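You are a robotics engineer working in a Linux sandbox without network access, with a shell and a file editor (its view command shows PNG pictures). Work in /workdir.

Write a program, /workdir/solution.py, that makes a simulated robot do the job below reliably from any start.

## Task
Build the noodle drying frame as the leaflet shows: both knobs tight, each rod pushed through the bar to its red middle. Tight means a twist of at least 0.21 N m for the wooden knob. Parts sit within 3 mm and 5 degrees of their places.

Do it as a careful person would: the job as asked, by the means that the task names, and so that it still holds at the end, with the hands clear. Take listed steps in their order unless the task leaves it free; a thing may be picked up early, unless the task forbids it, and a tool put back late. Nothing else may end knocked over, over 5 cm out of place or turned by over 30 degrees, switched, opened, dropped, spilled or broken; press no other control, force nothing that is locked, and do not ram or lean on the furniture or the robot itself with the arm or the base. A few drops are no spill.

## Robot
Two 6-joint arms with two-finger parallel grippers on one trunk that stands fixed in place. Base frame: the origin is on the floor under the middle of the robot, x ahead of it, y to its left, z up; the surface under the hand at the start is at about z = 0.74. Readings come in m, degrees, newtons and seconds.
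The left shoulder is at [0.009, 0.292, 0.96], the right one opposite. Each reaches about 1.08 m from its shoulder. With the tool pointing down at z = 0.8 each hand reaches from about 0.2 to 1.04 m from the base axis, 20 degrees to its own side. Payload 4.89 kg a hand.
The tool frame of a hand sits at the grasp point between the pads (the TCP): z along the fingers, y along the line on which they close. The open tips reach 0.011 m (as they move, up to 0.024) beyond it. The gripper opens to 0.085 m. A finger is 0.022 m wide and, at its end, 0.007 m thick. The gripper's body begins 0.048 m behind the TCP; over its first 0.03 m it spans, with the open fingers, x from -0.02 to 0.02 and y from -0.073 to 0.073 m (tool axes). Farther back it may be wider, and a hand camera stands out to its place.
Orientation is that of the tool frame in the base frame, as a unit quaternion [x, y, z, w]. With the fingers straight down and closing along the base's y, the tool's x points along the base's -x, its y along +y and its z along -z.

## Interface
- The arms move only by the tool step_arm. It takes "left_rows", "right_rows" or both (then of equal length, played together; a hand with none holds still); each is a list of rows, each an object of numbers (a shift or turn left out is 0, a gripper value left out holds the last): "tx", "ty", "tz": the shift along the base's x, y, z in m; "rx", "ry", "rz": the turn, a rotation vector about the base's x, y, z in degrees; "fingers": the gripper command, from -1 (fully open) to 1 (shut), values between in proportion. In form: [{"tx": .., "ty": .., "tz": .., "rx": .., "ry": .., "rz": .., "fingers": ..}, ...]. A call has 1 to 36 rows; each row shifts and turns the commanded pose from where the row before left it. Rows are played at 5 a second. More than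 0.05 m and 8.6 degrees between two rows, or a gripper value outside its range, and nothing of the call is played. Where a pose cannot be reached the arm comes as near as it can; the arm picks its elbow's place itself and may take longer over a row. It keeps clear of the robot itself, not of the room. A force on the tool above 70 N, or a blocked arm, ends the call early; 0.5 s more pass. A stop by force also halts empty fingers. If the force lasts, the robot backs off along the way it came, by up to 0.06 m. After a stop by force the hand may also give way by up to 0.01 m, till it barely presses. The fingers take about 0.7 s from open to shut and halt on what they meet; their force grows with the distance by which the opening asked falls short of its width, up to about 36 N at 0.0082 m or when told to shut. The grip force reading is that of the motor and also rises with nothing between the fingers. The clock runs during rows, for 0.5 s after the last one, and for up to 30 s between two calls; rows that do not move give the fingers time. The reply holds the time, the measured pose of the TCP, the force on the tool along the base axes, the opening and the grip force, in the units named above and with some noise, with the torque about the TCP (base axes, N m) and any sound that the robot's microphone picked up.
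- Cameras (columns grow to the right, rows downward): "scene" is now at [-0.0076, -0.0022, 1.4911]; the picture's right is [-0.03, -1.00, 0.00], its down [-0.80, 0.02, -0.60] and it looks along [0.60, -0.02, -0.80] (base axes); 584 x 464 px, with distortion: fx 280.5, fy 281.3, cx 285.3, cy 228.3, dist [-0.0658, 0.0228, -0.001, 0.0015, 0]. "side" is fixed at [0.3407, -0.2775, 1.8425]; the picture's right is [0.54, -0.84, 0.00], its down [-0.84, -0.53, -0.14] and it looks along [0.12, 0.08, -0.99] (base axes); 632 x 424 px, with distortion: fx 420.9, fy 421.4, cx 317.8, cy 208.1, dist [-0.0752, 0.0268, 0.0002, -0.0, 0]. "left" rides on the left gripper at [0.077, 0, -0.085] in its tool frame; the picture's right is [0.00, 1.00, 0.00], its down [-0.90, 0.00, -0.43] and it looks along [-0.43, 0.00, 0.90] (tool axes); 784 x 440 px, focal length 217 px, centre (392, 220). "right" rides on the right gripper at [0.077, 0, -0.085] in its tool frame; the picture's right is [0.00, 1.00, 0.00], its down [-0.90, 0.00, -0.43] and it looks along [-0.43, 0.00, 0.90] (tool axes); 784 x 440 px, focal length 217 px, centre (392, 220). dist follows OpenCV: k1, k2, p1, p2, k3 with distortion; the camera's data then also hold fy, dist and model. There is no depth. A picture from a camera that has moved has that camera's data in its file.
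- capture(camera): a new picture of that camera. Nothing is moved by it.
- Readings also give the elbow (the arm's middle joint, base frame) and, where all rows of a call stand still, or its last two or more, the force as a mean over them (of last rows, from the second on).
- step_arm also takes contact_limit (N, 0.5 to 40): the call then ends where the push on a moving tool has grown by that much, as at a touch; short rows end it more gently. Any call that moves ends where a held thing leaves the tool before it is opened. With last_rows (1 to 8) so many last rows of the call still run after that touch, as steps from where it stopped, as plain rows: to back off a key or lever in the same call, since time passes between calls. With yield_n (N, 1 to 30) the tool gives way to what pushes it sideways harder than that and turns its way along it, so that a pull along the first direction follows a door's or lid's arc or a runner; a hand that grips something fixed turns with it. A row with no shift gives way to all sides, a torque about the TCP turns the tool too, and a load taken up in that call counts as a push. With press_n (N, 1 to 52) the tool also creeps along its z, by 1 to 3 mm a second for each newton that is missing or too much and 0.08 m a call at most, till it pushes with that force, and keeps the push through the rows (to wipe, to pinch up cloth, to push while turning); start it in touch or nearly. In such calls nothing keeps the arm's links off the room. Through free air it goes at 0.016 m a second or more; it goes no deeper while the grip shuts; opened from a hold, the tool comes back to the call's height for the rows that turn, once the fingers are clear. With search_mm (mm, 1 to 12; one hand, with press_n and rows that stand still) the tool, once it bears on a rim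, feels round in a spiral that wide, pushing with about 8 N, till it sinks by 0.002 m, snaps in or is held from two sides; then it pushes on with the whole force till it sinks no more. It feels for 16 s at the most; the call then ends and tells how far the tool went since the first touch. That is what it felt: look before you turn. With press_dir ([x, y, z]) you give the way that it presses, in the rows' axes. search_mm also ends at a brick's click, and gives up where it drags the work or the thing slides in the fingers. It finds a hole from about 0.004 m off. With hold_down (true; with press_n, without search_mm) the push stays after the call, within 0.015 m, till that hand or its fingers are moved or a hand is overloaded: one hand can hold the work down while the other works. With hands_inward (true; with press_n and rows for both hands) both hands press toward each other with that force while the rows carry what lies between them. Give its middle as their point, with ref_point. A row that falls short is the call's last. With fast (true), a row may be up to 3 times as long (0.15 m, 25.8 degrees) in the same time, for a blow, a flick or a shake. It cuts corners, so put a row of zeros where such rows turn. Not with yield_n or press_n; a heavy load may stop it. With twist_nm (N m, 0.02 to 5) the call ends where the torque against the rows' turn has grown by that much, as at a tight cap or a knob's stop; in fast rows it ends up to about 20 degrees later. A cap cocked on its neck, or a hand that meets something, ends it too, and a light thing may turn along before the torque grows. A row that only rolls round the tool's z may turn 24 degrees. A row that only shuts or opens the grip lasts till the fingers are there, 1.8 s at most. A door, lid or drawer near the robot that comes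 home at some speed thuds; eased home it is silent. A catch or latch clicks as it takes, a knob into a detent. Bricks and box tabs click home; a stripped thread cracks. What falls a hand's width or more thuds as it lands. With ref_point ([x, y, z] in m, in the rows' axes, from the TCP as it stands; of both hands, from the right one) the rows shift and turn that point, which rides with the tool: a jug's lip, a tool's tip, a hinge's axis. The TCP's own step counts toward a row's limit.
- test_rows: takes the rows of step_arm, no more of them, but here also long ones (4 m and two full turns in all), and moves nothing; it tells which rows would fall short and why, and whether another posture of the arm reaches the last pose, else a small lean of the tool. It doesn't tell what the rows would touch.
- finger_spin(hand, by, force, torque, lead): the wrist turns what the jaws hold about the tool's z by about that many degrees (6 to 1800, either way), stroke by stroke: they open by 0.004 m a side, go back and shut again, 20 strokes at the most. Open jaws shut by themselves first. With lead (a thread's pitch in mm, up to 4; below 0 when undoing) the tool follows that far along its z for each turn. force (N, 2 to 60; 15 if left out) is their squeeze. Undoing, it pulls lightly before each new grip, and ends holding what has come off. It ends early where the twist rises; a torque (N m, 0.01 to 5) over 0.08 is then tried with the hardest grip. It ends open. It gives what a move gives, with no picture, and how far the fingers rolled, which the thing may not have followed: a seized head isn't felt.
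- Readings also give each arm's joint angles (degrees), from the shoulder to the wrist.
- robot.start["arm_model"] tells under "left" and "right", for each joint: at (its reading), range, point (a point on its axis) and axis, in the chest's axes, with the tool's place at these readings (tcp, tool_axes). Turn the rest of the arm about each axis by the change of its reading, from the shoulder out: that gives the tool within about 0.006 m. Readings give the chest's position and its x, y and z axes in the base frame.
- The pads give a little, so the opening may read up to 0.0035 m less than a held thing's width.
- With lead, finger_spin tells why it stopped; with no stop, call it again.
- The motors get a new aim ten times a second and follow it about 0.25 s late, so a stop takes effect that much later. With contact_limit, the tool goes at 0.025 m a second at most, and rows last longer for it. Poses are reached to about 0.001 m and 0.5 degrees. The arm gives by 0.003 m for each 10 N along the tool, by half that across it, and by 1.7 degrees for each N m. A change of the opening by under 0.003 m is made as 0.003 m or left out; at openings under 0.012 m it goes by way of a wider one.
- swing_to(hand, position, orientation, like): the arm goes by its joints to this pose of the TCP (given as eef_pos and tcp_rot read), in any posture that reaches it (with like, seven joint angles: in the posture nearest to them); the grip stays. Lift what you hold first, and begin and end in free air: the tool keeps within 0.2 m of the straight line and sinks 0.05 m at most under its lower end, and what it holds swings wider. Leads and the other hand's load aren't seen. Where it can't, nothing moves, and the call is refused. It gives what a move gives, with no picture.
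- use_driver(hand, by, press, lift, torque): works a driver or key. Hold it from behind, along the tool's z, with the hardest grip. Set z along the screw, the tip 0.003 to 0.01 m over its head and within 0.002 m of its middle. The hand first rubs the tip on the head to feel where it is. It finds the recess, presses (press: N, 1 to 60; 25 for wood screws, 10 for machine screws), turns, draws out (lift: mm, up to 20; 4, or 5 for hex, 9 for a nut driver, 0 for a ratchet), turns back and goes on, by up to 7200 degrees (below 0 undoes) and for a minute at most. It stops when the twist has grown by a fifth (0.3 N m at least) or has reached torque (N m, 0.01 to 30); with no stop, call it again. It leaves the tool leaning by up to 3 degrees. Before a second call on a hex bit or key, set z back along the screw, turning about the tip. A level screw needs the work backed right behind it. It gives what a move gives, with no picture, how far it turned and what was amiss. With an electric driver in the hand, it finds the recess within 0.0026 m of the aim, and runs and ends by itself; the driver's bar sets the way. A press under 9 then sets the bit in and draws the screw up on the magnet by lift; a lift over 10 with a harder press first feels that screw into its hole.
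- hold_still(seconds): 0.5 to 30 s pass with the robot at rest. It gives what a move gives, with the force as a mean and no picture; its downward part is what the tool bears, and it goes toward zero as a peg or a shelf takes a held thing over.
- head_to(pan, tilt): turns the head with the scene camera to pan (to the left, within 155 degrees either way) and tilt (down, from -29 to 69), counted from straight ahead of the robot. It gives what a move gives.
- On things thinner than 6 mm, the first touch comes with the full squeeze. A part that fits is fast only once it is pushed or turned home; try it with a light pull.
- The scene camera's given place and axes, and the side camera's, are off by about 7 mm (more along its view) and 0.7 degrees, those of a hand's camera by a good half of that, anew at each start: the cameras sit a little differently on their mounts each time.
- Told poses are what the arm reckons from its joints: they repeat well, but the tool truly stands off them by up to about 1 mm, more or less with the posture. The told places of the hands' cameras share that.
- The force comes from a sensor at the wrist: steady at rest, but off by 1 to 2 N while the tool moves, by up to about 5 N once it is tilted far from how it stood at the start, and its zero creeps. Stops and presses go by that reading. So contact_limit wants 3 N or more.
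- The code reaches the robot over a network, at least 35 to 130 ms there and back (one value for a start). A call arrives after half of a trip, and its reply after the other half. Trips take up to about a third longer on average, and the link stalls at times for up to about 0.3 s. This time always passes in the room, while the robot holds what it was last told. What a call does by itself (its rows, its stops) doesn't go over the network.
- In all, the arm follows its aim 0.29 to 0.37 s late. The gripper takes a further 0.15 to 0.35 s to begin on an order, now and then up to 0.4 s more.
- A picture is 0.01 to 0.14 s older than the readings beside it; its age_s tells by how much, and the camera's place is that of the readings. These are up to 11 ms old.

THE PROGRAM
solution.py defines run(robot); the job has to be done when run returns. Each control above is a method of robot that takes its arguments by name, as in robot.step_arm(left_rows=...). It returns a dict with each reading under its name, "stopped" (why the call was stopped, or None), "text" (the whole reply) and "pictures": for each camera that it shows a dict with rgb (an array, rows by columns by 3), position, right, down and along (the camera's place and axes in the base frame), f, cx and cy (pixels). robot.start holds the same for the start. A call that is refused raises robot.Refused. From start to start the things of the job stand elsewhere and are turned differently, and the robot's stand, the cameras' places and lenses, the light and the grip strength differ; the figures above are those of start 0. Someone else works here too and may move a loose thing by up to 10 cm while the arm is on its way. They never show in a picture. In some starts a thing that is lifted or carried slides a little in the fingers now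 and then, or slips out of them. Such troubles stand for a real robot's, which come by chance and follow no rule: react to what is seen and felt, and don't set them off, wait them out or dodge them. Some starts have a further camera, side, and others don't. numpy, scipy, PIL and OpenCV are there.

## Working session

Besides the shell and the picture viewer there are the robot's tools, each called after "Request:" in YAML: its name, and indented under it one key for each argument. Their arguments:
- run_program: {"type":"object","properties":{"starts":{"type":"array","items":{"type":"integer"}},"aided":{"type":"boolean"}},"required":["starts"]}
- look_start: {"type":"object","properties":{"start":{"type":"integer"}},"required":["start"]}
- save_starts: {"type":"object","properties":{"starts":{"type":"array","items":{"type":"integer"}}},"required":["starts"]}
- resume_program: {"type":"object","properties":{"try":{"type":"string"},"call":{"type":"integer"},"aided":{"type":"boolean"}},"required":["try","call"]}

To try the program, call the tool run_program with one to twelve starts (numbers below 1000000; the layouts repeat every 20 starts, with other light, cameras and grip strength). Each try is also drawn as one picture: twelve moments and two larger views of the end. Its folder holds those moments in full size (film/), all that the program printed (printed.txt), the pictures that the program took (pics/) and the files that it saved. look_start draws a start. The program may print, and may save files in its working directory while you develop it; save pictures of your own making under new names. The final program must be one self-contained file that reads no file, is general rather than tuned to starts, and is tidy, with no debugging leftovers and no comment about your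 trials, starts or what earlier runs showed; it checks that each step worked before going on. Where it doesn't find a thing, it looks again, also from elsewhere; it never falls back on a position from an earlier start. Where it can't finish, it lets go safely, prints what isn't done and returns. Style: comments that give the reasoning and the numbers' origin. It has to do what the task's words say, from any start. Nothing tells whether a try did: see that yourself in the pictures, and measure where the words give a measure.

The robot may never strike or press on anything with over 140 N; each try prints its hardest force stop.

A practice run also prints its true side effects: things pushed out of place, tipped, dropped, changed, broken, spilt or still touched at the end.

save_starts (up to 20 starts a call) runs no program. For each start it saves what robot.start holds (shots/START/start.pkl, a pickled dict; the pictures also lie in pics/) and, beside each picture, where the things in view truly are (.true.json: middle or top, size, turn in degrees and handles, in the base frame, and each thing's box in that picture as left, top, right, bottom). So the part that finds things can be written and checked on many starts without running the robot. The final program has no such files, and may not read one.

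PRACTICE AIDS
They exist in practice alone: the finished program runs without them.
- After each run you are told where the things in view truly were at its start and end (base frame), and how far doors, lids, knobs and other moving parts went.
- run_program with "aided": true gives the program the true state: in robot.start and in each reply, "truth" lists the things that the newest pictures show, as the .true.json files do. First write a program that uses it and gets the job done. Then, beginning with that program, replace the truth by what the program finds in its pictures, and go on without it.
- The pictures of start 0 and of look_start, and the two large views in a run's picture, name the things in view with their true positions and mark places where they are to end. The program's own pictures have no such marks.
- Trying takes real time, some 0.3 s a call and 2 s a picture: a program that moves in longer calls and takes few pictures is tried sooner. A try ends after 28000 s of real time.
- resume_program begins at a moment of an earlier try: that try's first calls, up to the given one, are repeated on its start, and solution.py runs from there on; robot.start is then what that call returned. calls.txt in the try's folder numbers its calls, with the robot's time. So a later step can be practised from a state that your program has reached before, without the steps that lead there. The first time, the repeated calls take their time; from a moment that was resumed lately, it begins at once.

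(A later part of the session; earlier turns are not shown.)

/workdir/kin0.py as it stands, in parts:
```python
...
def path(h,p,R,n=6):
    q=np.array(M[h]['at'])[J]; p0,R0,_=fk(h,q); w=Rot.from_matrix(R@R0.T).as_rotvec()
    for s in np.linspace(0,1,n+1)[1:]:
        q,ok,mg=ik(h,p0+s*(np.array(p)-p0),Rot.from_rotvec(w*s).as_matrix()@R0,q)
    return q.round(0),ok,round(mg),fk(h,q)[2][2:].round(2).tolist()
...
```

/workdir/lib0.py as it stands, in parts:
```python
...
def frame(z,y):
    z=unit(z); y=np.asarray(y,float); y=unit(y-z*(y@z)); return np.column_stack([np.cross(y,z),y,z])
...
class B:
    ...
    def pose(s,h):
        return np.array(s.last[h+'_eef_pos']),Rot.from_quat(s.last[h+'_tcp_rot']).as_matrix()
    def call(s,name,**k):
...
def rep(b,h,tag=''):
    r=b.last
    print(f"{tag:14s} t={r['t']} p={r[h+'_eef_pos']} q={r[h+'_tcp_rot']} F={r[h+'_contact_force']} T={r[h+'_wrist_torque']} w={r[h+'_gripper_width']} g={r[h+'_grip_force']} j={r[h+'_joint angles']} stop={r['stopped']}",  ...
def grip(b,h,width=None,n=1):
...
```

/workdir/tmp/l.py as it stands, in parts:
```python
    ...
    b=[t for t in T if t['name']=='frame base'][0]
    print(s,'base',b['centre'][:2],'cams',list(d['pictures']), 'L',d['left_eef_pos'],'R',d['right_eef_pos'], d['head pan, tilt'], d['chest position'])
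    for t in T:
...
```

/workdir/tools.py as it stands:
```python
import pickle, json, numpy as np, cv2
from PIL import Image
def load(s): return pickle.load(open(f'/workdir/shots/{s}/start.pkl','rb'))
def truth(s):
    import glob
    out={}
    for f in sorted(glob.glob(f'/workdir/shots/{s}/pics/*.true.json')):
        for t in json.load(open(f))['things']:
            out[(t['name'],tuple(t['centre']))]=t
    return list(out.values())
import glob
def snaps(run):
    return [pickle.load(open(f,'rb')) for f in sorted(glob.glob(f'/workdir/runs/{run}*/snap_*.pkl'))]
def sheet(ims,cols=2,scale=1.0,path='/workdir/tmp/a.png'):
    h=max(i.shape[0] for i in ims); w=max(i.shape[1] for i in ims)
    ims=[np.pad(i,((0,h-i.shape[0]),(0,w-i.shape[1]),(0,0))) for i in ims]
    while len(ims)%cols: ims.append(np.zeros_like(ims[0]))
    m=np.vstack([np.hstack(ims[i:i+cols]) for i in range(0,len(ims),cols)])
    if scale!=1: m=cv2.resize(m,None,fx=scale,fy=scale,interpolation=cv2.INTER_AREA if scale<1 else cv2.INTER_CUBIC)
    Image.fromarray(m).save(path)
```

View /workdir/tmp/a.png

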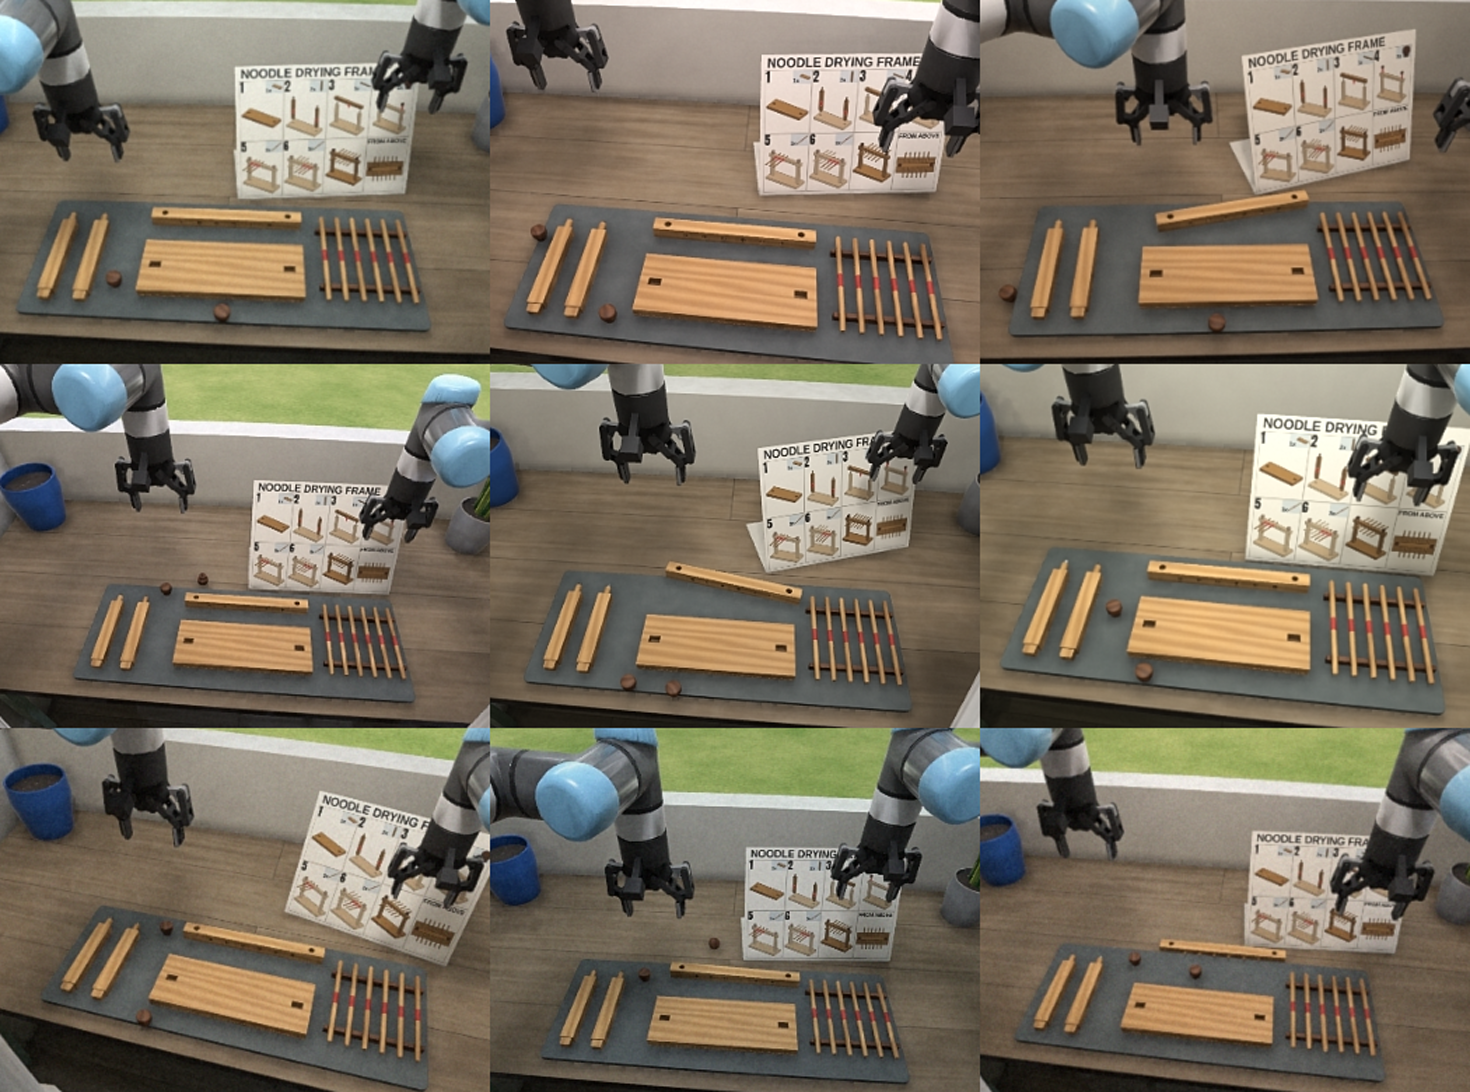

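```bash
cd /workdir && cat > src/a_geometry.py <<'E'
"""Build the noodle drying frame: two posts, the bar, two knobs, then six rods.

The parts are found by fitting their known shapes to edges in the pictures, which also
calibrates the cameras. Every fit is made the same way: one hand holds the part just short of
its place, both hand cameras look, and the hand corrects until part and place line up.
Lengths are in metres, angles in degrees, poses are 4 x 4 matrices in the robot's base frame.
"""
import itertools

import cv2
import numpy as np
from scipy.spatial import ConvexHull
from scipy.spatial.transform import Rotation

X, Y, Z = np.eye(3)
HANDS = ('left', 'right')
OTHER = {'left': 'right', 'right': 'left'}
RNG = np.random.default_rng(1)


# --------------------------------------------------------------------------------- geometry

def norm(v):
    return np.linalg.norm(v, axis=-1)


def unit(v):
    return v / np.maximum(norm(v), 1e-12)[..., None]


def dot(a, b):
    return np.sum(a * b, axis=-1)


def pose(place=(0, 0, 0), axes=np.eye(3)):
    """A pose from its origin and axes; stacks of either give a stack of poses."""
    place, axes = np.asarray(place, float), np.asarray(axes, float)
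    T = np.zeros(np.broadcast_shapes(place.shape[:-1], axes.shape[:-2]) + (4, 4))
    T[..., :3, :3], T[..., :3, 3], T[..., 3, 3] = axes, place, 1
    return T


def turn(axis, degrees=1.0):
    """The turn by the rotation vector axis * degrees."""
    vector = np.radians(np.asarray(degrees, float)[..., None] * axis)
    axes = Rotation.from_rotvec(vector.reshape(-1, 3)).as_matrix()
    return pose(axes=axes.reshape(vector.shape + (3,)))


def inv(T):
    back = np.swapaxes(T[..., :3, :3], -1, -2)
    return pose(-(back @ T[..., :3, 3:])[..., 0], back)


def carry(T, points):
    return points @ np.swapaxes(T[..., :3, :3], -1, -2) + T[..., None, :3, 3]


def change(A, B):
    """Shift and rotation vector that lead from pose A to pose B, as six numbers."""
    R = B[..., :3, :3] @ np.swapaxes(A[..., :3, :3], -1, -2)
    spin = Rotation.from_matrix(R.reshape(-1, 3, 3)).as_rotvec(degrees=True)
    return np.concatenate([B[..., :3, 3] - A[..., :3, 3], spin.reshape(R.shape[:-1])], -1)


def changed(T, step):
    """The reverse of change: T shifted, and turned about its own origin."""
    return pose(T[..., :3, 3] + step[..., :3], (turn(step[..., 3:]) @ T)[..., :3, :3])


def shifted(T, by):
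    return pose(by) @ T


def aim(z, y):
    """Axes with the given z, and y as near to the given one as can be."""
    z = unit(np.asarray(z, float))
    x = unit(np.cross(y, z))
    return np.stack([x, np.cross(z, x), np.broadcast_to(z, x.shape)], -1)


def angle(u, v, axis=None):
    """Angle from u to v; signed if it is taken about an axis."""
    across = np.cross(u, v)
    return np.degrees(np.arctan2(norm(across) if axis is None else dot(across, axis), dot(u, v)))


def box(xs, ys, zs):
    """Corners of a box; a single number stands for the range from minus to plus that."""
    return np.array(list(itertools.product(*[(-r, r) if np.isscalar(r) else r
                                             for r in (xs, ys, zs)])), float)


def ring(radius, z, sides=16):
    a = (np.arange(sides) + 0.5) * 2 * np.pi / sides
    radius = radius * 2 / (1 + np.cos(np.pi / sides))     # as wide on average as the circle
    return np.column_stack([radius * np.cos(a), radius * np.sin(a), np.full(sides, z)])


def lathe(*profile, sides=16):
    """Corners of a turned piece from its (radius, z) profile."""
    return np.vstack([ring(r, z, sides) for r, z in profile])


class Solid:
    """A convex body, held as its corners and as planes n . p + d <= 0."""

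    def __init__(self, corners, planes=None):
        self.corners = corners
        self.planes = planes if planes is not None else \
            np.unique(ConvexHull(corners).equations.round(6), axis=0)
        self.low, self.high = corners.min(0), corners.max(0)

    def at(self, T):
        return Solid(carry(T, self.corners), self.planes @ inv(T))

    def distance(self, points):
        """Never more than the true distance; below zero inside."""
        return (points @ self.planes[:, :3].T + self.planes[:, 3]).max(-1)

    def hides(self, eye, points, grow=0.0):
        """Which lines from the eye to the points pass through the body."""
        start = self.planes[:, :3] @ eye + self.planes[:, 3] - grow
        end = points @ self.planes[:, :3].T + self.planes[:, 3] - grow
        cut = start / np.where(np.abs(start - end) < 1e-12, 1e-12, start - end)
        enter = np.where(start > 0, np.where(end > 0, 2, cut), 0).max(-1)
        leave = np.where((start <= 0) & (end > 0), cut, 1).min(-1)
        return (enter < leave) & (start.max() > 0)


class Shape:
    """Convex pieces and marks on them, with samples along all their edges.

    A sample knows the normals of the two faces that meet in it. From any viewpoint that tells
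    whether it lies on the outline, on a visible crease, or is not to be seen.
    """

    def __init__(self, pieces, marks=(), step=0.005):
        self.solids = [Solid(corners) for corners in pieces]
        edges = []
        for corners in pieces:
            hull = ConvexHull(corners)
            normals = hull.equations[:, :3]
            for i, neighbours in enumerate(hull.neighbors):
                for j in neighbours:
                    if i < j and normals[i] @ normals[j] < 0.9999:
                        a, b = corners[np.intersect1d(hull.simplices[i], hull.simplices[j])]
                        edges.append((a, b, normals[i], normals[j], step))
        for loop, normal in marks:
            for a, b in zip(loop, np.roll(loop, 1, 0)):
                n = unit((a + b) * [1, 1, 0]) if normal is None else normal
                edges.append((a, b, n, n, step / 2))
        samples = []
        for a, b, n1, n2, pitch in edges:
            count = max(1, round(norm(b - a) / pitch))
            samples += [(a + (b - a) * (k + 0.5) / count, unit(b - a), n1, n2)
                        for k in range(count)]
        self.points, self.along, self.n1, self.n2 = np.moveaxis(np.array(samples), 1, 0)
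        bend = dot(self.n1, self.n2)
        self.mark = bend > 0.99999
        self.sharp = bend < 0.4         # a gentler bend stands for a round surface or a chamfer
        self.corners = np.vstack(pieces)

    def facing(self, eye):
        """How far the eye stands in front of each sample's two faces."""
        return [eye @ n.T - dot(self.points, n) for n in (self.n1, self.n2)]

    def seen(self, eye):
        """(samples on the outline, all samples that show as an edge) for an eye."""
        f1, f2 = self.facing(eye)
        outline = f1 * f2 < 0
        return outline, outline | ((self.sharp | self.mark) & (f1 > 0) & (f2 > 0))


# ---------------------------------------------------------------------------------- the kit
# Sizes as measured on the parts. The posts, the bar, the knobs and the rods have their origin
# in their middle and z along their length.

TABLE_Z = 0.74              # the task's figure; the pictures refine it
BOARD_THICK = 0.014
BOARD_ON_BASE = pose([0.045, 0, -0.020])        # where to begin fitting the board
POST_Y = 0.14               # mortises and pin holes, from the middle
ROD_YS = (0.10, 0.06, 0.02, -0.02, -0.06, -0.10)    # the leaflet's order: left three first
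POST_OVER_BASE = 0.117      # middle to middle, as assembled
BAR_OVER_BASE = 0.217
KNOB_OVER_BAR = 0.0295
ROD_HALF, BAR_HALF = 0.11, 0.015


def bore(radius, normal, depth, z):
    """The rim of a hole in a side of the bar."""
    return carry(pose(normal * depth + z * Z, aim(normal, Z)), ring(radius, 0, 12)), normal


def mortise(y):
    return box(0.0085, (y - 0.0125, y + 0.0125), (0.013,))[[0, 1, 3, 2]], Z


SHAPES = {
    'base': Shape([box(0.065, 0.17, 0.013)], [mortise(POST_Y), mortise(-POST_Y)]),
    # The board carries the two rails of the rods' rack.
    'board': Shape([box(0.16, 0.42, BOARD_THICK / 2)] +
                   [box((x - 0.005, x + 0.005), (-0.409, -0.202), (0.007, 0.019))
                    for x in (-0.075, 0.075)], step=0.012),
    'leaflet': Shape([np.vstack([box(0.0965, 0.21, (-0.1325,)), box((0,), 0.21, (0.1325,))])],
                     step=0.012),
    'post': Shape([box(0.012, 0.016, (-0.104, 0.086)),
                   np.vstack([box(0.008, 0.012, (-0.119, -0.103)), box(0.006, 0.010, (-0.121,))]),
                   lathe((0.007, 0.085), (0.007, 0.111), (0.005, 0.113)),
                   lathe((0.003, 0.112), (0.003, 0.121), sides=12)], step=0.004),
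    # The rods pass along the bar's x, the pins along its y.
    'bar': Shape([box(BAR_HALF, 0.014, 0.17)],
                 [bore(0.0055, s * X, BAR_HALF, z) for s in (1, -1) for z in ROD_YS] +
                 [bore(0.0075, s * Y, 0.014, z) for s in (1, -1) for z in (POST_Y, -POST_Y)]),
    'knob': Shape([lathe((0.011, -0.0155), (0.011, -0.004), sides=24),
                   lathe((0.011, -0.0045), (0.016, 0.0005), (0.016, 0.0115), (0.011, 0.0145),
                         (0.004, 0.0155), sides=24)],
                  [(ring(0.0033, -0.0155, 8), -Z)], step=0.002),
    'rod': Shape([lathe((0.0035, -ROD_HALF), (0.005, -0.1085), (0.005, 0.1085),
                        (0.0035, ROD_HALF))],
                 [(ring(0.005, z), None) for z in (BAR_HALF, -BAR_HALF)], step=0.006),
}
LYING = [turn(Y, 90), turn(Y, 90) @ turn(Z, 90)]
# How a thing can rest on a level top. On its side a knob leans on its narrower neck.
RESTS = {'base': [pose()], 'leaflet': [pose()], 'post': LYING, 'bar': LYING, 'rod': LYING[:1],
         'knob': [pose(), turn(Y, 180), turn(Y, 70)]}


class Thing:
    """Something with a pose that the pictures can correct; pose is None while it is lost."""

    def __init__(self, kind=None, T=None):
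        self.kind, self.shape = kind, SHAPES.get(kind)
        self.pose = self.last = T
        self.built = False          # in its place in the frame
        self.hand = None            # the hand that holds it, and how
        self.in_hand = None

    def solids(self):
        return [solid.at(self.pose) for solid in self.shape.solids]


def solids_of(things):
    return [solid for thing in things if thing.pose is not None for solid in thing.solids()]


class Ground:
    """A height map of the table and of what lies low on it."""
    CELL = 0.003

    def __init__(self, table_z, things):
        self.table_z = table_z
        xs, ys = np.arange(0, 1.3, self.CELL), np.arange(-1, 1, self.CELL)
        self.grid = np.stack(np.meshgrid(xs, ys, indexing='ij'), -1)
        self.top = np.full(self.grid.shape[:2], table_z)
        for solid in solids_of(things):
            if solid.high[2] < table_z + 0.07:
                (i0, j0), (i1, j1) = self.cell(solid.low), self.cell(solid.high)
                top = self.top[i0:i1 + 1, j0:j1 + 1]
                np.maximum(top, solid.high[2] * self.under(solid, self.grid[i0:i1 + 1, j0:j1 + 1]),
                           out=top)

    @staticmethod
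    def under(solid, places):
        outline = ConvexHull(solid.corners[:, :2]).equations
        return (places @ outline[:, :2].T + outline[:, 2]).max(-1) < 0

    def cell(self, points):
        index = np.rint((points[..., :2] - self.grid[0, 0]) / self.CELL).astype(int)
        return np.clip(index, 0, np.array(self.top.shape) - 1)

    def height(self, points):
        index = self.cell(points)
        return self.top[index[..., 0], index[..., 1]]

    def settle(self, shape, poses):
        """Level poses let down onto the map, sloping where one end comes to lie higher."""
        probes = np.vstack([shape.points[::max(1, len(shape.points) // 40)],
                            shape.corners[::max(1, len(shape.corners) // 12)]])
        arms = carry(poses, probes) - poses[:, None, :3, 3]
        need = self.height(arms + poses[:, None, :3, 3]) - arms[..., 2]
        length = unit(poses[:, :3, 2] * [1, 1, 0])
        slopes = np.array([0, 2, -2, 4, -4, 6, -6, 9, -9, 13, -13.0])
        if np.ptp(shape.corners[:, 2]) < 0.1:
            slopes = slopes[:1]
        out = dot(arms, length[:, None])
        heights = np.stack([(need - out * np.sin(np.radians(s))).max(1) for s in slopes], 1)
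        best = (heights + 2e-5 * np.abs(slopes)).argmin(1)
        rise = (heights[np.arange(len(poses)), best] - poses[:, 2, 3])[:, None] * Z
        return changed(poses, np.hstack([rise, np.cross(length, Z) * slopes[best, None]]))

E
cat > src/b_body.py <<'E'

# ------------------------------------------------------------------------- the robot's body

JAW = 0.085
# The hand camera in the tool frame, from the task.
CAMERA = pose([0.077, 0, -0.085], aim([-0.4307, 0, 0.9025], X) @ turn(Z, 0)[:3, :3])
CAMERA = pose([0.077, 0, -0.085], np.column_stack([Y, unit(np.array([-0.9025, 0, -0.4307])),
                                                   unit(np.array([-0.4307, 0, 0.9025]))]))


def tip_reach(width):
    """How far the fingertips stand beyond the TCP; they swing on links 57 mm long."""
    return 0.011 - 0.0432 + np.sqrt(0.05715 ** 2 - (width / 2 - 0.0051) ** 2)


def link(half_x, half_wide, a, b):
    """A finger's link between two (y, z) points."""
    a, b = np.array([0, *a]), np.array([0, *b])
    return carry(pose(a, aim(b - a, X)), box(half_wide, half_x, (-half_wide / 2,
                                                                 norm(b - a) + half_wide / 2)))


GRIPPERS = {}


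def gripper(width):
    """The gripper's shape at an opening, in the tool frame, measured in pictures of it."""
    key = round(width * 1000)
    if key not in GRIPPERS:
        y, tip = key / 2000, tip_reach(key / 1000)
        elbow = (np.interp(key, [0, 30, 85], [0.055, 0.059, 0.062]),
                 np.interp(key, [0, 30, 85], [-0.063, -0.068, -0.085]))
        finger = [np.vstack([box(0.011, (y, y + 0.0075), (tip,)),
                             box(0.011, (y, y + 0.014), (tip - 0.012, tip - 0.040))]),
                  box(0.014, (y + 0.002, y + 0.032), (tip - 0.056, tip - 0.040)),
                  link(0.0195, 0.006, (0.013, -0.078), (y + 0.0076, tip - 0.046)),
                  link(0.014, 0.007, (y + 0.0255, tip - 0.049), elbow),
                  link(0.014, 0.007, (0.03, -0.087), elbow)]
        body = [box(0.02, 0.036, (-0.105, -0.048)),
                lathe((0.039, -0.145), (0.039, -0.100), sides=12),
                carry(CAMERA, box(0.013, 0.013, (-0.027, -0.002))),
                box((0.03, 0.085), 0.012, (-0.125, -0.105)),
                box((-0.06, -0.03), 0.018, (-0.12, -0.085))]
        GRIPPERS[key] = Shape(finger + [c * [1, -1, 1] for c in finger] + body, step=0.006)
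    return GRIPPERS[key]


class Arm:
    """Kinematics of one arm, from the model that the robot gives of itself."""
    JOINTS = [0, 1, 3, 4, 5, 6]         # the third reading is not a joint

    def __init__(self, start, hand):
        model = start['arm_model'][hand]
        chest = pose(start['chest position'], np.array(start['chest axes']).T)
        self.home, self.limits, points, axes = (
            np.array(model[key], float)[self.JOINTS] for key in ('at', 'range', 'point', 'axis'))
        self.points, self.axes = carry(chest, points), unit(axes @ chest[:3, :3].T)
        tool = np.array(model['tool_axes'])
        self.tool = chest @ pose(model['tcp'], aim(tool[2], tool[1]))
        foot, shoulder, elbow, wrist, knuckle, flange = self.points
        side, z = self.axes[1], self.tool[:3, 2]
        # The last two axes cross in the wrist's centre.
        self.back = (self.tool[:3, 3] - knuckle) @ z
        centre = self.tool[:3, 3] - self.back * z
        self.offset = (centre - foot) @ side
        self.lengths = [norm(np.cross(b - a, side))
                        for a, b in ((foot, elbow), (elbow, wrist), (wrist, centre))]
        self.senses = np.sign([1, 1, self.axes[2] @ side, self.axes[3] @ side,
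                               self.axes[4] @ np.cross(z, side), self.axes[5] @ z])
        self.zero = self.home - self.bends(self.tool)[0]
        # The tubes and joint housings: (joints that move it, from, to, radius).
        out = side * ((shoulder - foot) @ side)
        self.tubes = [(1, foot, shoulder + 0.4 * out, 0.07), (2, shoulder, elbow + out, 0.06),
                      (2, elbow + 1.3 * out, elbow - 0.2 * out, 0.065), (3, elbow, wrist, 0.05),
                      (3, wrist + 0.3 * (wrist - knuckle), knuckle, 0.046),
                      (4, knuckle + 0.35 * (knuckle - centre), centre, 0.046),
                      (5, centre - 0.035 * z, flange, 0.046)]
        balls = [(moved, point, radius) for moved, a, b, radius in self.tubes
                 for point in np.linspace(a, b, 2 + int(norm(b - a) / 0.035))]
        self.ball_link, self.ball_place, self.ball_radius = map(np.array, zip(*balls))
        self.prisms = [(moved, Solid(carry(pose(a, aim(b - a, [1, 1, 1])),
                                           lathe((r, -r / 2), (r, norm(b - a) + r / 2), sides=8))))
                       for moved, a, b, r in self.tubes]

    def bends(self, T):
        """The joint angles but for their zeros, elbow up, and whether the pose is in reach."""
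        z, (upper, fore, short) = T[..., :3, 2], self.lengths
        centre = T[..., :3, 3] - self.back * z - self.points[0]
        out = np.hypot(centre[..., 0], centre[..., 1])
        heading = (np.arctan2(centre[..., 1], centre[..., 0])
                   - np.arcsin(np.clip(self.offset / out, -1, 1)))
        ahead = np.stack([np.cos(heading), np.sin(heading), 0 * heading], -1)
        side = np.cross(Z, ahead)
        across = unit(np.cross(z, side))
        wrist = centre - short * across
        r, h = dot(wrist, ahead), wrist[..., 2]
        span = np.hypot(r, h)
        cosine = (upper ** 2 + span ** 2 - fore ** 2) / (2 * upper * span)
        rise = np.arctan2(h, r) + np.arccos(np.clip(cosine, -1, 1))
        elbow = upper * (np.cos(rise)[..., None] * ahead + np.sin(rise)[..., None] * Z)
        forearm = (r[..., None] * ahead + h[..., None] * Z) - elbow
        bends = np.stack([angle(X, ahead, self.axes[0]), angle(Z, elbow, side),
                          angle(elbow, forearm, side), angle(forearm, across, side),
                          angle(side, z, -across) * -1, angle(across, T[..., :3, 0], z)], -1)
        return bends * self.senses, (np.abs(cosine) < 1) & (out > abs(self.offset) + 0.05)

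    def solve(self, T):
        """Joint angles for tool poses, and the degrees that they keep from any limit."""
        bends, reached = self.bends(T)
        middle = self.limits.mean(1)
        q = (bends + self.zero - middle + 180) % 360 - 180 + middle
        spare = np.minimum(q - self.limits[:, 0], self.limits[:, 1] - q)
        # With the wrist straight, or the elbow, a small move takes a large swing of the joints.
        spare[..., 4] = 65 - np.abs(q[..., 4] - 90)
        spare[..., 2] = np.minimum(spare[..., 2], q[..., 2] - 20)
        return q, np.where(reached, spare.min(-1), -90)

    def links(self, q):
        """How each link has moved from where it was at the start."""
        moves = [np.broadcast_to(np.eye(4), q.shape[:-1] + (4, 4))]
        for k, (point, axis) in enumerate(zip(self.points, self.axes)):
            moves.append(moves[-1] @ pose(point) @ turn(axis, q[..., k] - self.home[k])
                         @ pose(-point))
        return np.stack(moves, -3)

    def tcp(self, q):
        return self.links(q)[..., 6, :, :] @ self.tool

    def balls(self, q):
        moves = self.links(q)[..., self.ball_link, :3, :]
        return dot(moves[..., :3], self.ball_place[:, None]) + moves[..., 3]

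    def solids(self, T, width):
        moves = self.links(self.solve(T)[0])
        return ([solid.at(T) for solid in gripper(width).solids] +
                [solid.at(moves[moved]) for moved, solid in self.prisms])

E
cat > tmp/t1.py <<'E'
import sys; sys.path.insert(0,'/workdir')
exec(open('/workdir/src/a_geometry.py').read()); exec(open('/workdir/src/b_body.py').read())
from tools import *
for k,s in SHAPES.items(): print(k,len(s.points),[len(x.planes) for x in s.solids])
print(len(gripper(.03).points))
st=load(0); A={h:Arm(st,h) for h in HANDS}
for h in HANDS: print(A[h].senses,A[h].zero.round(1),A[h].lengths,A[h].offset,A[h].back,len(A[h].ball_link))
for r in ('002','003','004','005'):
  for p,d in snaps(r)[::3]:
    for h in HANDS:
        T=pose(d[h+'_eef_pos'],Rotation.from_quat(d[h+'_tcp_rot']).as_matrix())
        q,sp=A[h].solve(T); qm=np.array(d[h+'_joint angles'])[Arm.JOINTS]
        e=change(T,A[h].tcp(q))
        print(h[0],abs(q-qm).max().round(1),(abs(e[:3]).max()*1e3).round(1),abs(e[3:]).max().round(2),end=' | ')
E
python3 tmp/t1.py
```

```text
base 464 [6]
board 544 [6, 6, 6]
leaflet 233 [5]
post 532 [6, 10, 34, 14]
bar 560 [6]
knob 792 [26, 98]
rod 704 [50]
1044
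[ 1.  1.  1. -1.  1. -1.] [ -0.  -0.   0.  90. 180. 180.] [np.float64(0.42503917236866523), np.float64(0.3919543247435333), np.float64(0.10006520445563974)] -0.13404769915530826 0.24212055088583137 57
[ 1.  1.  1. -1. -1.  1.] [   0.   -0.    0.   90.   -0. -180.] [np.float64(0.42498320165510434), np.float64(0.3919914605263677), np.float64(0.1000005844231452)] 0.13405463579810084 0.24199575580025684 57
l 0.1 0.0 0.0 | r 0.1 0.0 0.0 | l 0.1 0.0 0.0 | r 0.1 0.0 0.0 | l 0.1 0.0 0.0 | r 0.1 0.0 0.0 | l 0.0 0.0 0.0 | r 0.1 0.0 0.0 | l 0.1 0.0 0.0 | r 0.1 0.0 0.0 | l 0.2 0.0 0.0 | r 0.1 0.0 0.0 | l 0.1 0.0 0.0 | r 0.1 0.0 0.0 | l 0.1 0.0 0.0 | r 0.1 0.0 0.0 | l 0.0 0.0 0.0 | r 0.0 0.0 0.0 | l 0.0 0.0 0.0 | r 0.1 0.0 0.0 | l 0.1 0.0 0.0 | r 0.1 0.0 0.0 | l 0.1 0.1 0.0 | r 0.0 0.0 0.0 | l 0.1 0.1 0.0 | r 0.1 0.0 0.0 | l 0.1 0.1 0.0 | r 0.0 0.1 0.0 | l 0.1 0.0 0.0 | r 0.1 0.1 0.0 | l 0.1 0.0 0.0 | r 0.1 0.1 0.0 | l 0.1 0.1 0.0 | r 0.1 0.1 0.0 | l 0.1 0.0 0.0 | r 0.1 0.1 0.0 | l 0.1 0.0 0.0 | r 0.2 0.1 0.0 | l 0.1 0.0 0.0 | r 0.1 0.1 0.0 | l 0.1 0.0 0.0 | r 0.1 0.0 0.0 | l 0.1 0.0 0.0 | r 0.1 0.1 0.0 | l 0.1 0.0 0.0 | r 0.1 0.1 0.0 | l 0.1 0.0 0.0 | r 0.1 0.0 0.0 | l 0.1 0.0 0.0 | r 0.1 0.1 0.0 | l 0.1 0.0 0.0 | r 0.0 0.0 0.0 | l 0.1 0.0 0.0 | r 0.1 0.1 0.0 | l 0.1 0.0 0.0 | r 0.1 0.1 0.0 | l 0.1 0.0 0.0 | r 0.1 0.1 0.0 | l 0.1 0.0 0.0 | r 0.1 0.1 0.0 | 
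```

```bash
cd /workdir && sed -i '/^CAMERA = pose(\[0.077, 0, -0.085\], aim/d' src/b_body.py && cat > src/c_vision.py <<'E'

# ----------------------------------------------------------------------------------- vision

BINS = 12           # edge directions, over the full circle
UNSEEN = 255


class View:
    """A picture, where it was taken from, and the parts of the robot that stood in its way."""

    def __init__(self, picture, camera, mount, robot_solids):
        self.camera, self.mount, self.robot = camera, mount, robot_solids
        self.told = pose(picture['position'], aim(picture['along'], picture['down']))
        self.slack = Thing(T=pose())        # the arm stands a little off its told pose
        self.halo = 0.0                     # pixels by which blur widens every outline
        self.focal = np.array([picture['f'], picture.get('fy', picture['f'])])
        self.centre = np.array([picture['cx'], picture['cy']]) - 0.5
        rgb = np.ascontiguousarray(picture['rgb'][..., :3])
        if picture.get('dist') is not None:
            lens = np.vstack([np.column_stack([np.diag(self.focal), self.centre]), Z])
            rgb = cv2.undistort(rgb, lens, np.array(picture['dist'], float))
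        self.rgb = cv2.GaussianBlur(rgb.astype(np.float32), (0, 0), 0.6)
        self.size = np.array(rgb.shape[1::-1])
        self.edges = self.find_edges()

    def find_edges(self):
        """Edge pixels as (column, row, direction in bins, whether it points from warm to cold).

        Ratios of colours depend neither on the exposure nor, across an edge, on the cast. The
        kit's woods are all warmer than the board and the table.
        """
        log = np.log(cv2.GaussianBlur(self.rgb, (0, 0), 0.6) + 20)
        dx, dy = (cv2.Sobel(log, -1, *order, scale=125) for order in ((1, 0), (0, 1)))
        channel = (dx ** 2 + dy ** 2).argmax(-1)[..., None]
        dx, dy = (np.take_along_axis(d, channel, -1)[..., 0] for d in (dx, dy))
        rows, columns = np.nonzero(cv2.Canny(dx.astype(np.int16), dy.astype(np.int16),
                                             22, 38, L2gradient=True))
        warm = cv2.GaussianBlur(log @ np.float32([1.5, -1, -0.5]), (0, 0), 1.0)
        normal = unit(np.column_stack([dx[rows, columns], dy[rows, columns]]))
        slope = dot(normal, np.column_stack([cv2.Sobel(warm, -1, *order, scale=1 / 8)[rows, columns]
                                             for order in ((1, 0), (0, 1))]))
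        normal *= np.where(slope > 0, -1, 1)[:, None]
        direction = np.arctan2(normal[:, 1], normal[:, 0]) * BINS / (2 * np.pi)
        return columns, rows, direction, np.abs(slope) > 0.014

    @property
    def eye(self):
        return self.told @ self.mount.pose @ self.slack.pose

    def pixels(self, local):
        """Pixels of points that are given in the camera's frame."""
        return local[..., :2] / np.maximum(local[..., 2:], 1e-3) * self.focal + self.centre

    def inside(self, pixels, border=3):
        return np.all((pixels > border) & (pixels < self.size - 1 - border), -1)

    def colour(self, pixels):
        grid = pixels.astype(np.float32)
        return cv2.remap(self.rgb, grid[..., 0], grid[..., 1], cv2.INTER_CUBIC,
                         borderMode=cv2.BORDER_REPLICATE)

    def silhouette(self, solids):
        mask, back = np.zeros(self.size[::-1], np.uint8), inv(self.eye)
        for solid in solids:
            corners = carry(back, solid.corners)
            front, rear = corners[corners[:, 2] > 0.01], corners[corners[:, 2] <= 0.01][:, None]
            if len(front) and solid.distance(self.eye[:3, 3]) > 0.012:
                cuts = rear + (front - rear) * (0.01 - rear[..., 2:]) / (front - rear)[..., 2:]
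                outline = self.pixels(np.vstack([front, cuts.reshape(-1, 3)]))
                cv2.fillConvexPoly(mask, cv2.convexHull(outline.round().astype(np.int32)), 1)
        return mask

    def hidden(self, points, solids):
        """Which points lie behind the robot or behind one of the solids."""
        eye, hidden = self.eye[:3, 3], np.zeros(len(points), bool)
        rays = unit(points - eye)
        for solid, grow in [(s, -0.0004) for s in solids] + [(s, 0.0005) for s in self.robot]:
            middle = (solid.low + solid.high) / 2 - eye
            near = ~hidden & (norm(np.cross(rays, middle)) < norm(solid.high - solid.low) / 2)
            if near.any() and (grow < 0 or solid.distance(eye) > 0.012):
                hidden[near] = solid.hides(eye, points[near], grow)
        return hidden

    def predict(self, thing, solids):
        """The thing's edge samples that should show: (index, pixel, normal, on the outline)."""
        shape, T = thing.shape, inv(self.eye) @ thing.pose
        eye = inv(T)[:3, 3]
        outline, seen = shape.seen(eye)
        local = carry(T, shape.points)
        # The two edges of a face that is seen nearly edge on blur into one.
        slant = np.min([np.where(f > 0, f, 1) for f in shape.facing(eye)], 0) / norm(local)
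        seen &= ~shape.sharp | (slant * 0.025 * self.focal[0] / norm(local) > 2.5)
        seen &= (local[:, 2] > 0.02) & self.inside(self.pixels(local))
        seen &= norm(np.cross(shape.along, unit(shape.points - eye))) > 0.15
        index = np.flatnonzero(seen)
        index = index[~self.hidden(carry(thing.pose, shape.points[index]), solids)]
        pixels, normals = self.edge_normals(local[index], shape.along[index] @ T[:3, :3].T,
                                            (shape.n1 + shape.n2)[index] @ T[:3, :3].T)
        return index, pixels, normals, outline[index]

    def edge_normals(self, local, along, outward):
        plane = np.cross(local, along)
        plane *= np.sign(dot(plane, outward) + 1e-12)[:, None]
        return self.pixels(local), unit(plane[:, :2])

    def match(self, pixels, normals, reach):
        """Offset of the likeliest edge along each normal, and its clearness from 0 to 1."""
        steps = np.arange(-reach - 1, reach + 1.1, 0.5)
        colours = self.colour(pixels[:, None] + steps[:, None] * normals[:, None])
        slope = norm(colours[:, 2:] - colours[:, :-2])
        contrast = slope / (norm(colours[:, 1:-1]) + 35)
        peak = (slope[:, 1:-1] >= slope[:, :-2]) & (slope[:, 1:-1] > slope[:, 2:])
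        merit = peak * np.minimum(contrast[:, 1:-1], 0.15) * np.exp(-(steps[2:-2] / reach) ** 2)
        best, row = merit.argmax(1), np.arange(len(pixels))
        a, b, c = (slope[row, best + k] for k in range(3))
        between = np.clip((a - c) / np.minimum(a - 2 * b + c, -1e-6) / 2, -0.5, 0.5)
        clear = (contrast[row, best + 1] / 0.035) ** 4 * peak[row, best]
        return steps[best + 2] + between / 2, clear / (1 + clear)

    def chart(self, known):
        """The edges that no known thing explains: (their warm pixels, distance maps).

        There is a map for each direction from warm to cold, and one for each direction of any
        edge. They hold quarters of a pixel.
        """
        solids = solids_of(known)
        covered = self.silhouette(self.robot + solids_of(t for t in known if t.kind == 'leaflet'))
        explained = np.zeros_like(covered)
        for thing in known:
            _, pixels, normals, _ = self.predict(thing, solids)
            half = normals[:, ::-1] * [1, -1] * (6 if thing.kind == 'board' else 3)
            cv2.polylines(explained, np.stack([pixels - half, pixels + half], 1).round()
                          .astype(np.int32), False, 1, 3)
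        covered = cv2.dilate(covered, np.ones((5, 5), np.uint8))
        columns, rows, direction, warm = self.edges
        new = (covered | explained)[rows, columns] == 0
        maps = []
        for k in range(BINS + BINS // 2):
            period = BINS if k < BINS else BINS // 2
            off = np.abs((direction - k + period / 2) % period - period / 2)
            chosen = new & (off < 0.85) & (warm | (k >= BINS))
            blank = np.ones_like(covered)
            blank[rows[chosen], columns[chosen]] = 0
            quarters = np.minimum(4 * cv2.distanceTransform(blank, cv2.DIST_L2, 3), UNSEEN - 1)
            maps.append(np.where(covered, UNSEEN, quarters).astype(np.uint8))
        return np.column_stack([columns, rows])[new & warm], np.array(maps)

    def rate(self, thing, poses, maps, blur, stride):
        """How much of the thing's edges each pose lays on edges of the picture."""
        shape, T = thing.shape, (inv(self.eye) @ poses).astype(np.float32)
        outline, seen = shape.seen(inv(T)[:, :3, 3])
        which, index = np.nonzero(seen)
        which, index = which[::stride], index[::stride]
        R = T[which, :3, :3]
        local, along, outward = (np.einsum('nij,nj->ni', R, v.astype(np.float32)[index])
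                                 for v in (shape.points, shape.along, shape.n1 + shape.n2))
        local += T[which, :3, 3]
        pixels, normals = self.edge_normals(local, along, outward)
        keep = self.inside(pixels) & (local[:, 2] > 0.02)
        which, index, (u, v) = which[keep], index[keep], np.rint(pixels[keep]).astype(int).T
        direction = np.rint(np.arctan2(normals[keep, 1], normals[keep, 0]) * BINS / (2 * np.pi))
        direction = direction.astype(int) + (BINS // 2 if thing.kind == 'leaflet' else 0)
        worth = np.exp(-0.5 * (np.arange(256) / 4 / blur) ** 2) - 0.25
        worth[UNSEEN] = 0
        plain = worth[maps[BINS + direction % (BINS // 2), v, u]]
        signed = np.where(outline[which, index], worth[maps[direction % BINS, v, u]], plain)
        return np.bincount(which, plain + signed, len(poses)) * stride / 2


def breed(thing, views, maps, poses, vary, blurs):
    """Keep the best poses and vary them by less and less; returns poses, the best first."""
    for blur in blurs:
        stride = 1 + int(len(poses) * len(thing.shape.points) / 1.2e5)
        marks = sum(view.rate(thing, poses, m, blur, stride) for view, m in zip(views, maps))
        poses = poses[np.argsort(-marks)]
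        # Keep several distinct places alive: an early favourite is often a partial match.
        cells = np.rint(poses[:, :3, 3] / 0.03) @ [1, 1e2, 0] + np.rint(poses[:, 2, 2] * 1.4) * 1e4
        rank = np.zeros(len(poses))
        for cell in np.unique(cells[:400]):
            rank[cells == cell] = np.arange(np.sum(cells == cell))
        poses = poses[:400][np.argsort(np.arange(len(poses))[:400] + 12 * rank[:400])][:30]
        if blur != blurs[-1]:
            scale = blur / blurs[0] * RNG.uniform(0.1, 1, (600, 1))
            poses = np.concatenate([poses, vary(poses[RNG.integers(0, len(poses), 600)], scale)])
    return poses


def belief(shift, spin, axes=np.eye(3)):
    """The information matrix of a pose that is known to `shift` and `spin` along some axes."""
    both = np.kron(np.eye(2), axes)
    sigma = np.concatenate([np.broadcast_to(shift, 3), np.broadcast_to(spin, 3)])
    return both @ np.diag(sigma ** -2.0) @ both.T


def fit(views, things, beliefs, solids, reaches=(3, 2, 1.5)):
    """Least squares of edge offsets over the poses in `beliefs` ({thing: information}).

    Those may be things in view, camera mounts and the views' slacks. `solids()` tells what
    can hide an edge. Each thing gets `match`, the share of its visible edges that the
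    pictures bear out, and `shown`, how many samples that is of.
    """
    free = {thing: 6 * k for k, thing in enumerate(beliefs)}
    anchors = {thing: thing.pose for thing in free}
    size = 6 * len(free) + len(views)
    prior = np.diag(np.full(size, 0.3 ** -2))           # a halo is about 0.3 px
    for thing, k in free.items():
        prior[k:k + 6, k:k + 6] = beliefs[thing]
    for reach in reaches:
        blocks, obstacles = [], solids()
        for (v, view), thing in itertools.product(enumerate(views), things):
            index, pixels, normals, outline = view.predict(thing, obstacles)
            if not len(index):
                continue
            offset, clear = view.match(pixels, normals, reach)
            points = carry(thing.pose, thing.shape.points[index])
            local = carry(inv(view.eye), points)
            pull = normals * view.focal / local[:, 2:]
            pull = np.column_stack([pull, -dot(pull, local[:, :2]) / local[:, 2]])
            J = np.zeros((len(index), size))
            J[:, 6 * len(free) + v] = outline
            for body in (view.mount, view.slack):
                if body in free:
                    J[:, free[body]:][:, :6] = -np.hstack([pull, np.radians(np.cross(local, pull))])
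            if thing in free:
                pull = pull @ view.eye[:3, :3].T
                J[:, free[thing]:][:, :6] = np.hstack(
                    [pull, np.radians(np.cross(points - thing.pose[:3, 3], pull))])
            blocks.append((J, offset - view.halo * outline, clear,
                           np.full(len(index), things.index(thing))))
        if not blocks:
            blocks = [(np.zeros((0, size)), np.zeros(0), np.zeros(0), np.zeros(0, int))]
        J, offset, clear, owner = map(np.concatenate, zip(*blocks))
        gone = np.concatenate([change(anchors[t], t.pose) for t in free] +
                              [[view.halo for view in views]])
        step = np.zeros(size)
        for scale in (reach / 2, reach / 3, reach / 4):
            # Neighbouring samples err together, so each counts as good to one pixel only.
            weight = clear / (1 + ((offset - J @ step) / scale) ** 2) ** 2
            information = J.T @ (J * weight[:, None]) + prior
            step = np.linalg.solve(information, J.T @ (weight * offset) - prior @ gone)
        for thing, k in free.items():
            thing.pose = changed(thing.pose, step[k:k + 6])
        for view, more in zip(views, step[6 * len(free):]):
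            view.halo += more
    borne_out = clear * (np.abs(offset - J @ step) < 0.9)
    for k, thing in enumerate(things):
        thing.shown = np.sum(owner == k)
        thing.match = borne_out[owner == k].sum() / max(thing.shown, 1)


def slacks(views):
    """The task puts the tool within about 1 mm of its told pose."""
    return {view.slack: belief(0.0005, 0.06) for view in views}


def resting(thing):
    """A thing that lies may be anywhere and turned any way, but at its height and level."""
    return belief([0.02, 0.02, 0.002], [8, 8, 8] if thing.kind == 'knob' else [2, 2, 10])


def search(thing, views, known, ground, near=None, radius=np.inf):
    """Look for a thing among the edges that the known things leave unexplained."""
    charts = [view.chart(known) for view in views]
    shape, rests = thing.shape, np.array(RESTS[thing.kind])
    size = np.ptp(shape.corners, axis=0)
    level = ground.table_z + (0.01 if thing.kind == 'leaflet' else 0.035)
    seeds = []
    for view, (pixels, _) in zip(views, charts):
        rays = np.column_stack([(pixels - view.centre) / view.focal, np.ones(len(pixels))])
        rays = rays @ view.eye[:3, :3].T
        rays = rays[rays[:, 2] < -0.2]
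        seeds.append(view.eye[:3, 3] + rays * (level - view.eye[2, 3]) / rays[:, 2:])
    seeds = np.vstack(seeds)
    seeds = seeds[(seeds[:, 0] > 0.18) & (seeds[:, 0] < 1.1) & (np.abs(seeds[:, 1]) < 0.8)]
    if near is not None:
        seeds = seeds[norm(seeds[:, :2] - near[:2, 3]) < radius + size.max() / 2]
    if not len(seeds):
        return False
    count = 5000
    poses = turn(Z, RNG.uniform(0, 360, count)) @ rests[RNG.integers(0, len(rests), count)]
    spot = shape.points[RNG.integers(0, len(shape.points), count)]
    poses[:, :3, 3] = (seeds[RNG.integers(0, len(seeds), count)]
                       - dot(poses[:, :3, :3], spot[:, None]))

    def vary(parents, scale):
        step = RNG.normal(size=(len(parents), 6)) * scale
        step *= [0.012, 0.012, 0, 0, 0, 40 if thing.kind == 'knob' else 8]
        lengthwise = parents[:, :3, size.argmax()] * [1, 1, 0]
        step[:, :3] += lengthwise * RNG.normal(size=scale.shape) * scale * size.max() / 5
        moved = changed(parents, step)
        if thing.kind in ('post', 'bar', 'rod'):
            moved = changed(moved, np.hstack([0 * step[:, :3], np.degrees(
                np.cross(Z, moved[:, :3, 2]) * moved[:, 2:3, 2])]))
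            flip = RNG.random(len(moved)) < 0.1
            moved[flip] = moved[flip] @ np.array([turn(X, 180), turn(Z, 90)])[
                RNG.integers(0, 2, flip.sum())]
        return ground.settle(shape, moved)

    poses = ground.settle(shape, poses)
    if near is not None:
        poses[:20] = near
    poses = breed(thing, views, [maps for _, maps in charts], poses, vary, (8, 6, 4, 3, 2, 1.5))
    tried = []
    for T in poses:
        if len(tried) < 3 and all(norm(T[:3, 3] - t[:3, 3]) > 0.004 or angle(T[:3, 2], t[:3, 2]) > 30
                                  for _, _, _, t in tried):
            thing.pose = T
            fit(views, [thing], {thing: resting(thing)}, lambda: solids_of(known + [thing]))
            mark = sum(view.rate(thing, thing.pose[None], maps, 1.5, 1)[0]
                       for view, (_, maps) in zip(views, charts))
            tried.append((mark, thing.match, thing.shown, thing.pose))
    thing.mark, thing.match, thing.shown, thing.pose = max(tried, key=lambda t: t[0])
    return True

E
cat > dev.py <<'E'
import sys,time; sys.path.insert(0,'/workdir')
for f in ('a_geometry','b_body','c_vision'): exec(compile(open(f'/workdir/src/{f}.py').read(),f,'exec'))
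from tools import *
np.set_printoptions(precision=4,suppress=True,linewidth=170)
NAMES={'frame post':'post','holed bar':'bar','drying rod':'rod','wooden knob':'knob','frame base':'base','noodle frame board':'board','noodle drying frame leaflet':'leaflet'}
def tcp(d,h): return pose(d[h+'_eef_pos'],Rotation.from_quat(d[h+'_tcp_rot']).as_matrix())
def mkview(p,d,A,mounts):
    cam=min(HANDS,key=lambda h:norm(p['position']-np.array(d[h+'_eef_pos'])))
    if 'dist' in p: cam='scene'
    return View(p,cam,mounts[cam],[s for h in HANDS for s in A[h].solids(tcp(d,h),d[h+'_gripper_width'])])
def draw(view,things,k=2,crop=None,robot=False,dots=True):
    im=np.clip(view.rgb,0,255).astype(np.uint8)
    if robot:
        m=view.silhouette(view.robot); im[cv2.morphologyEx(m,cv2.MORPH_GRADIENT,np.ones((2,2),np.uint8))>0]=(0,255,255)
    im=cv2.resize(im,None,fx=k,fy=k,interpolation=cv2.INTER_CUBIC)
    S=solids_of(things)
    for t in things:
        if t.pose is None: continue
        i,px,n,o=view.predict(t,S)
        if not len(i): continue
        off,cl=view.match(px,n,1.5); ok=cl*(abs(off-view.halo*o)<.9)>.5
        for u,g in zip((px+.5)*k-.5,ok): cv2.circle(im,tuple(np.rint(u*16).astype(int)),8 if k<4 else 16,(0,255,0) if g else (255,0,255),-1,cv2.LINE_8,4)
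    if crop is not None:
        c,w,h=crop
        if len(c)==3: c=view.pixels(carry(inv(view.eye),np.array([c])))[0]
        im=cv2.getRectSubPix(im,(w,h),tuple(map(float,np.rint((np.array(c)+.5)*k))))
    return im
def err(t,T):
    c=[x for x in T if NAMES[x['name']]==t.kind]
    if not c or t.pose is None: return None
    x=min(c,key=lambda x:norm(np.array(x['centre'])-t.pose[:3,3]))
    return (t.pose[:3,3]-x['centre'])*1e3, x['tilt'], angle(t.pose[:3,2],Z)
E
cat > tmp/t2.py <<'E'
exec(open('/workdir/dev.py').read())
s=int(sys.argv[1]); st=load(s); A={h:Arm(st,h) for h in HANDS}; T=truth(s)
mounts={c:Thing(T=pose()) for c in ('left','right','scene')}
t0=time.time()
V=[mkview(st['pictures'][c],st,A,mounts) for c in ('scene','left','right')]
print('views',time.time()-t0)
ims=[]
for v in V:
    im=np.clip(v.rgb,0,255).astype(np.uint8); c,r,d,w=v.edges; im[r,c]=np.where(w[:,None],[255,0,0],[0,0,255])
    m=v.silhouette(v.robot); im[cv2.morphologyEx(m,cv2.MORPH_GRADIENT,np.ones((2,2),np.uint8))>0]=(0,255,255); ims.append(im)
for v in V:
    b=Thing('base'); t0=time.time(); search(b,[v],[],Ground(.754,[])); print(v.camera,err(b,T),b.match,b.shown,b.mark,time.time()-t0)
sheet(ims,2,1)
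E
python3 tmp/t2.py 7
```

```text
views 0.10070681571960449
scene (array([ 3.8398, -2.0379, -2.125 ]), 0, np.float64(0.40496374395011797)) 0.9515651314558383 334 209.19106007576605 0.3620185852050781
left (array([57.2812,  3.3543,  0.4701]), 0, np.float64(1.1859011177879875)) 0.37859709719394113 188 102.78607453697681 0.3067035675048828
right (array([-4.6695,  2.651 , -0.1912]), 0, np.float64(0.7817464100950933)) 0.931837983833727 258 172.41012891794892 0.3089282512664795
```

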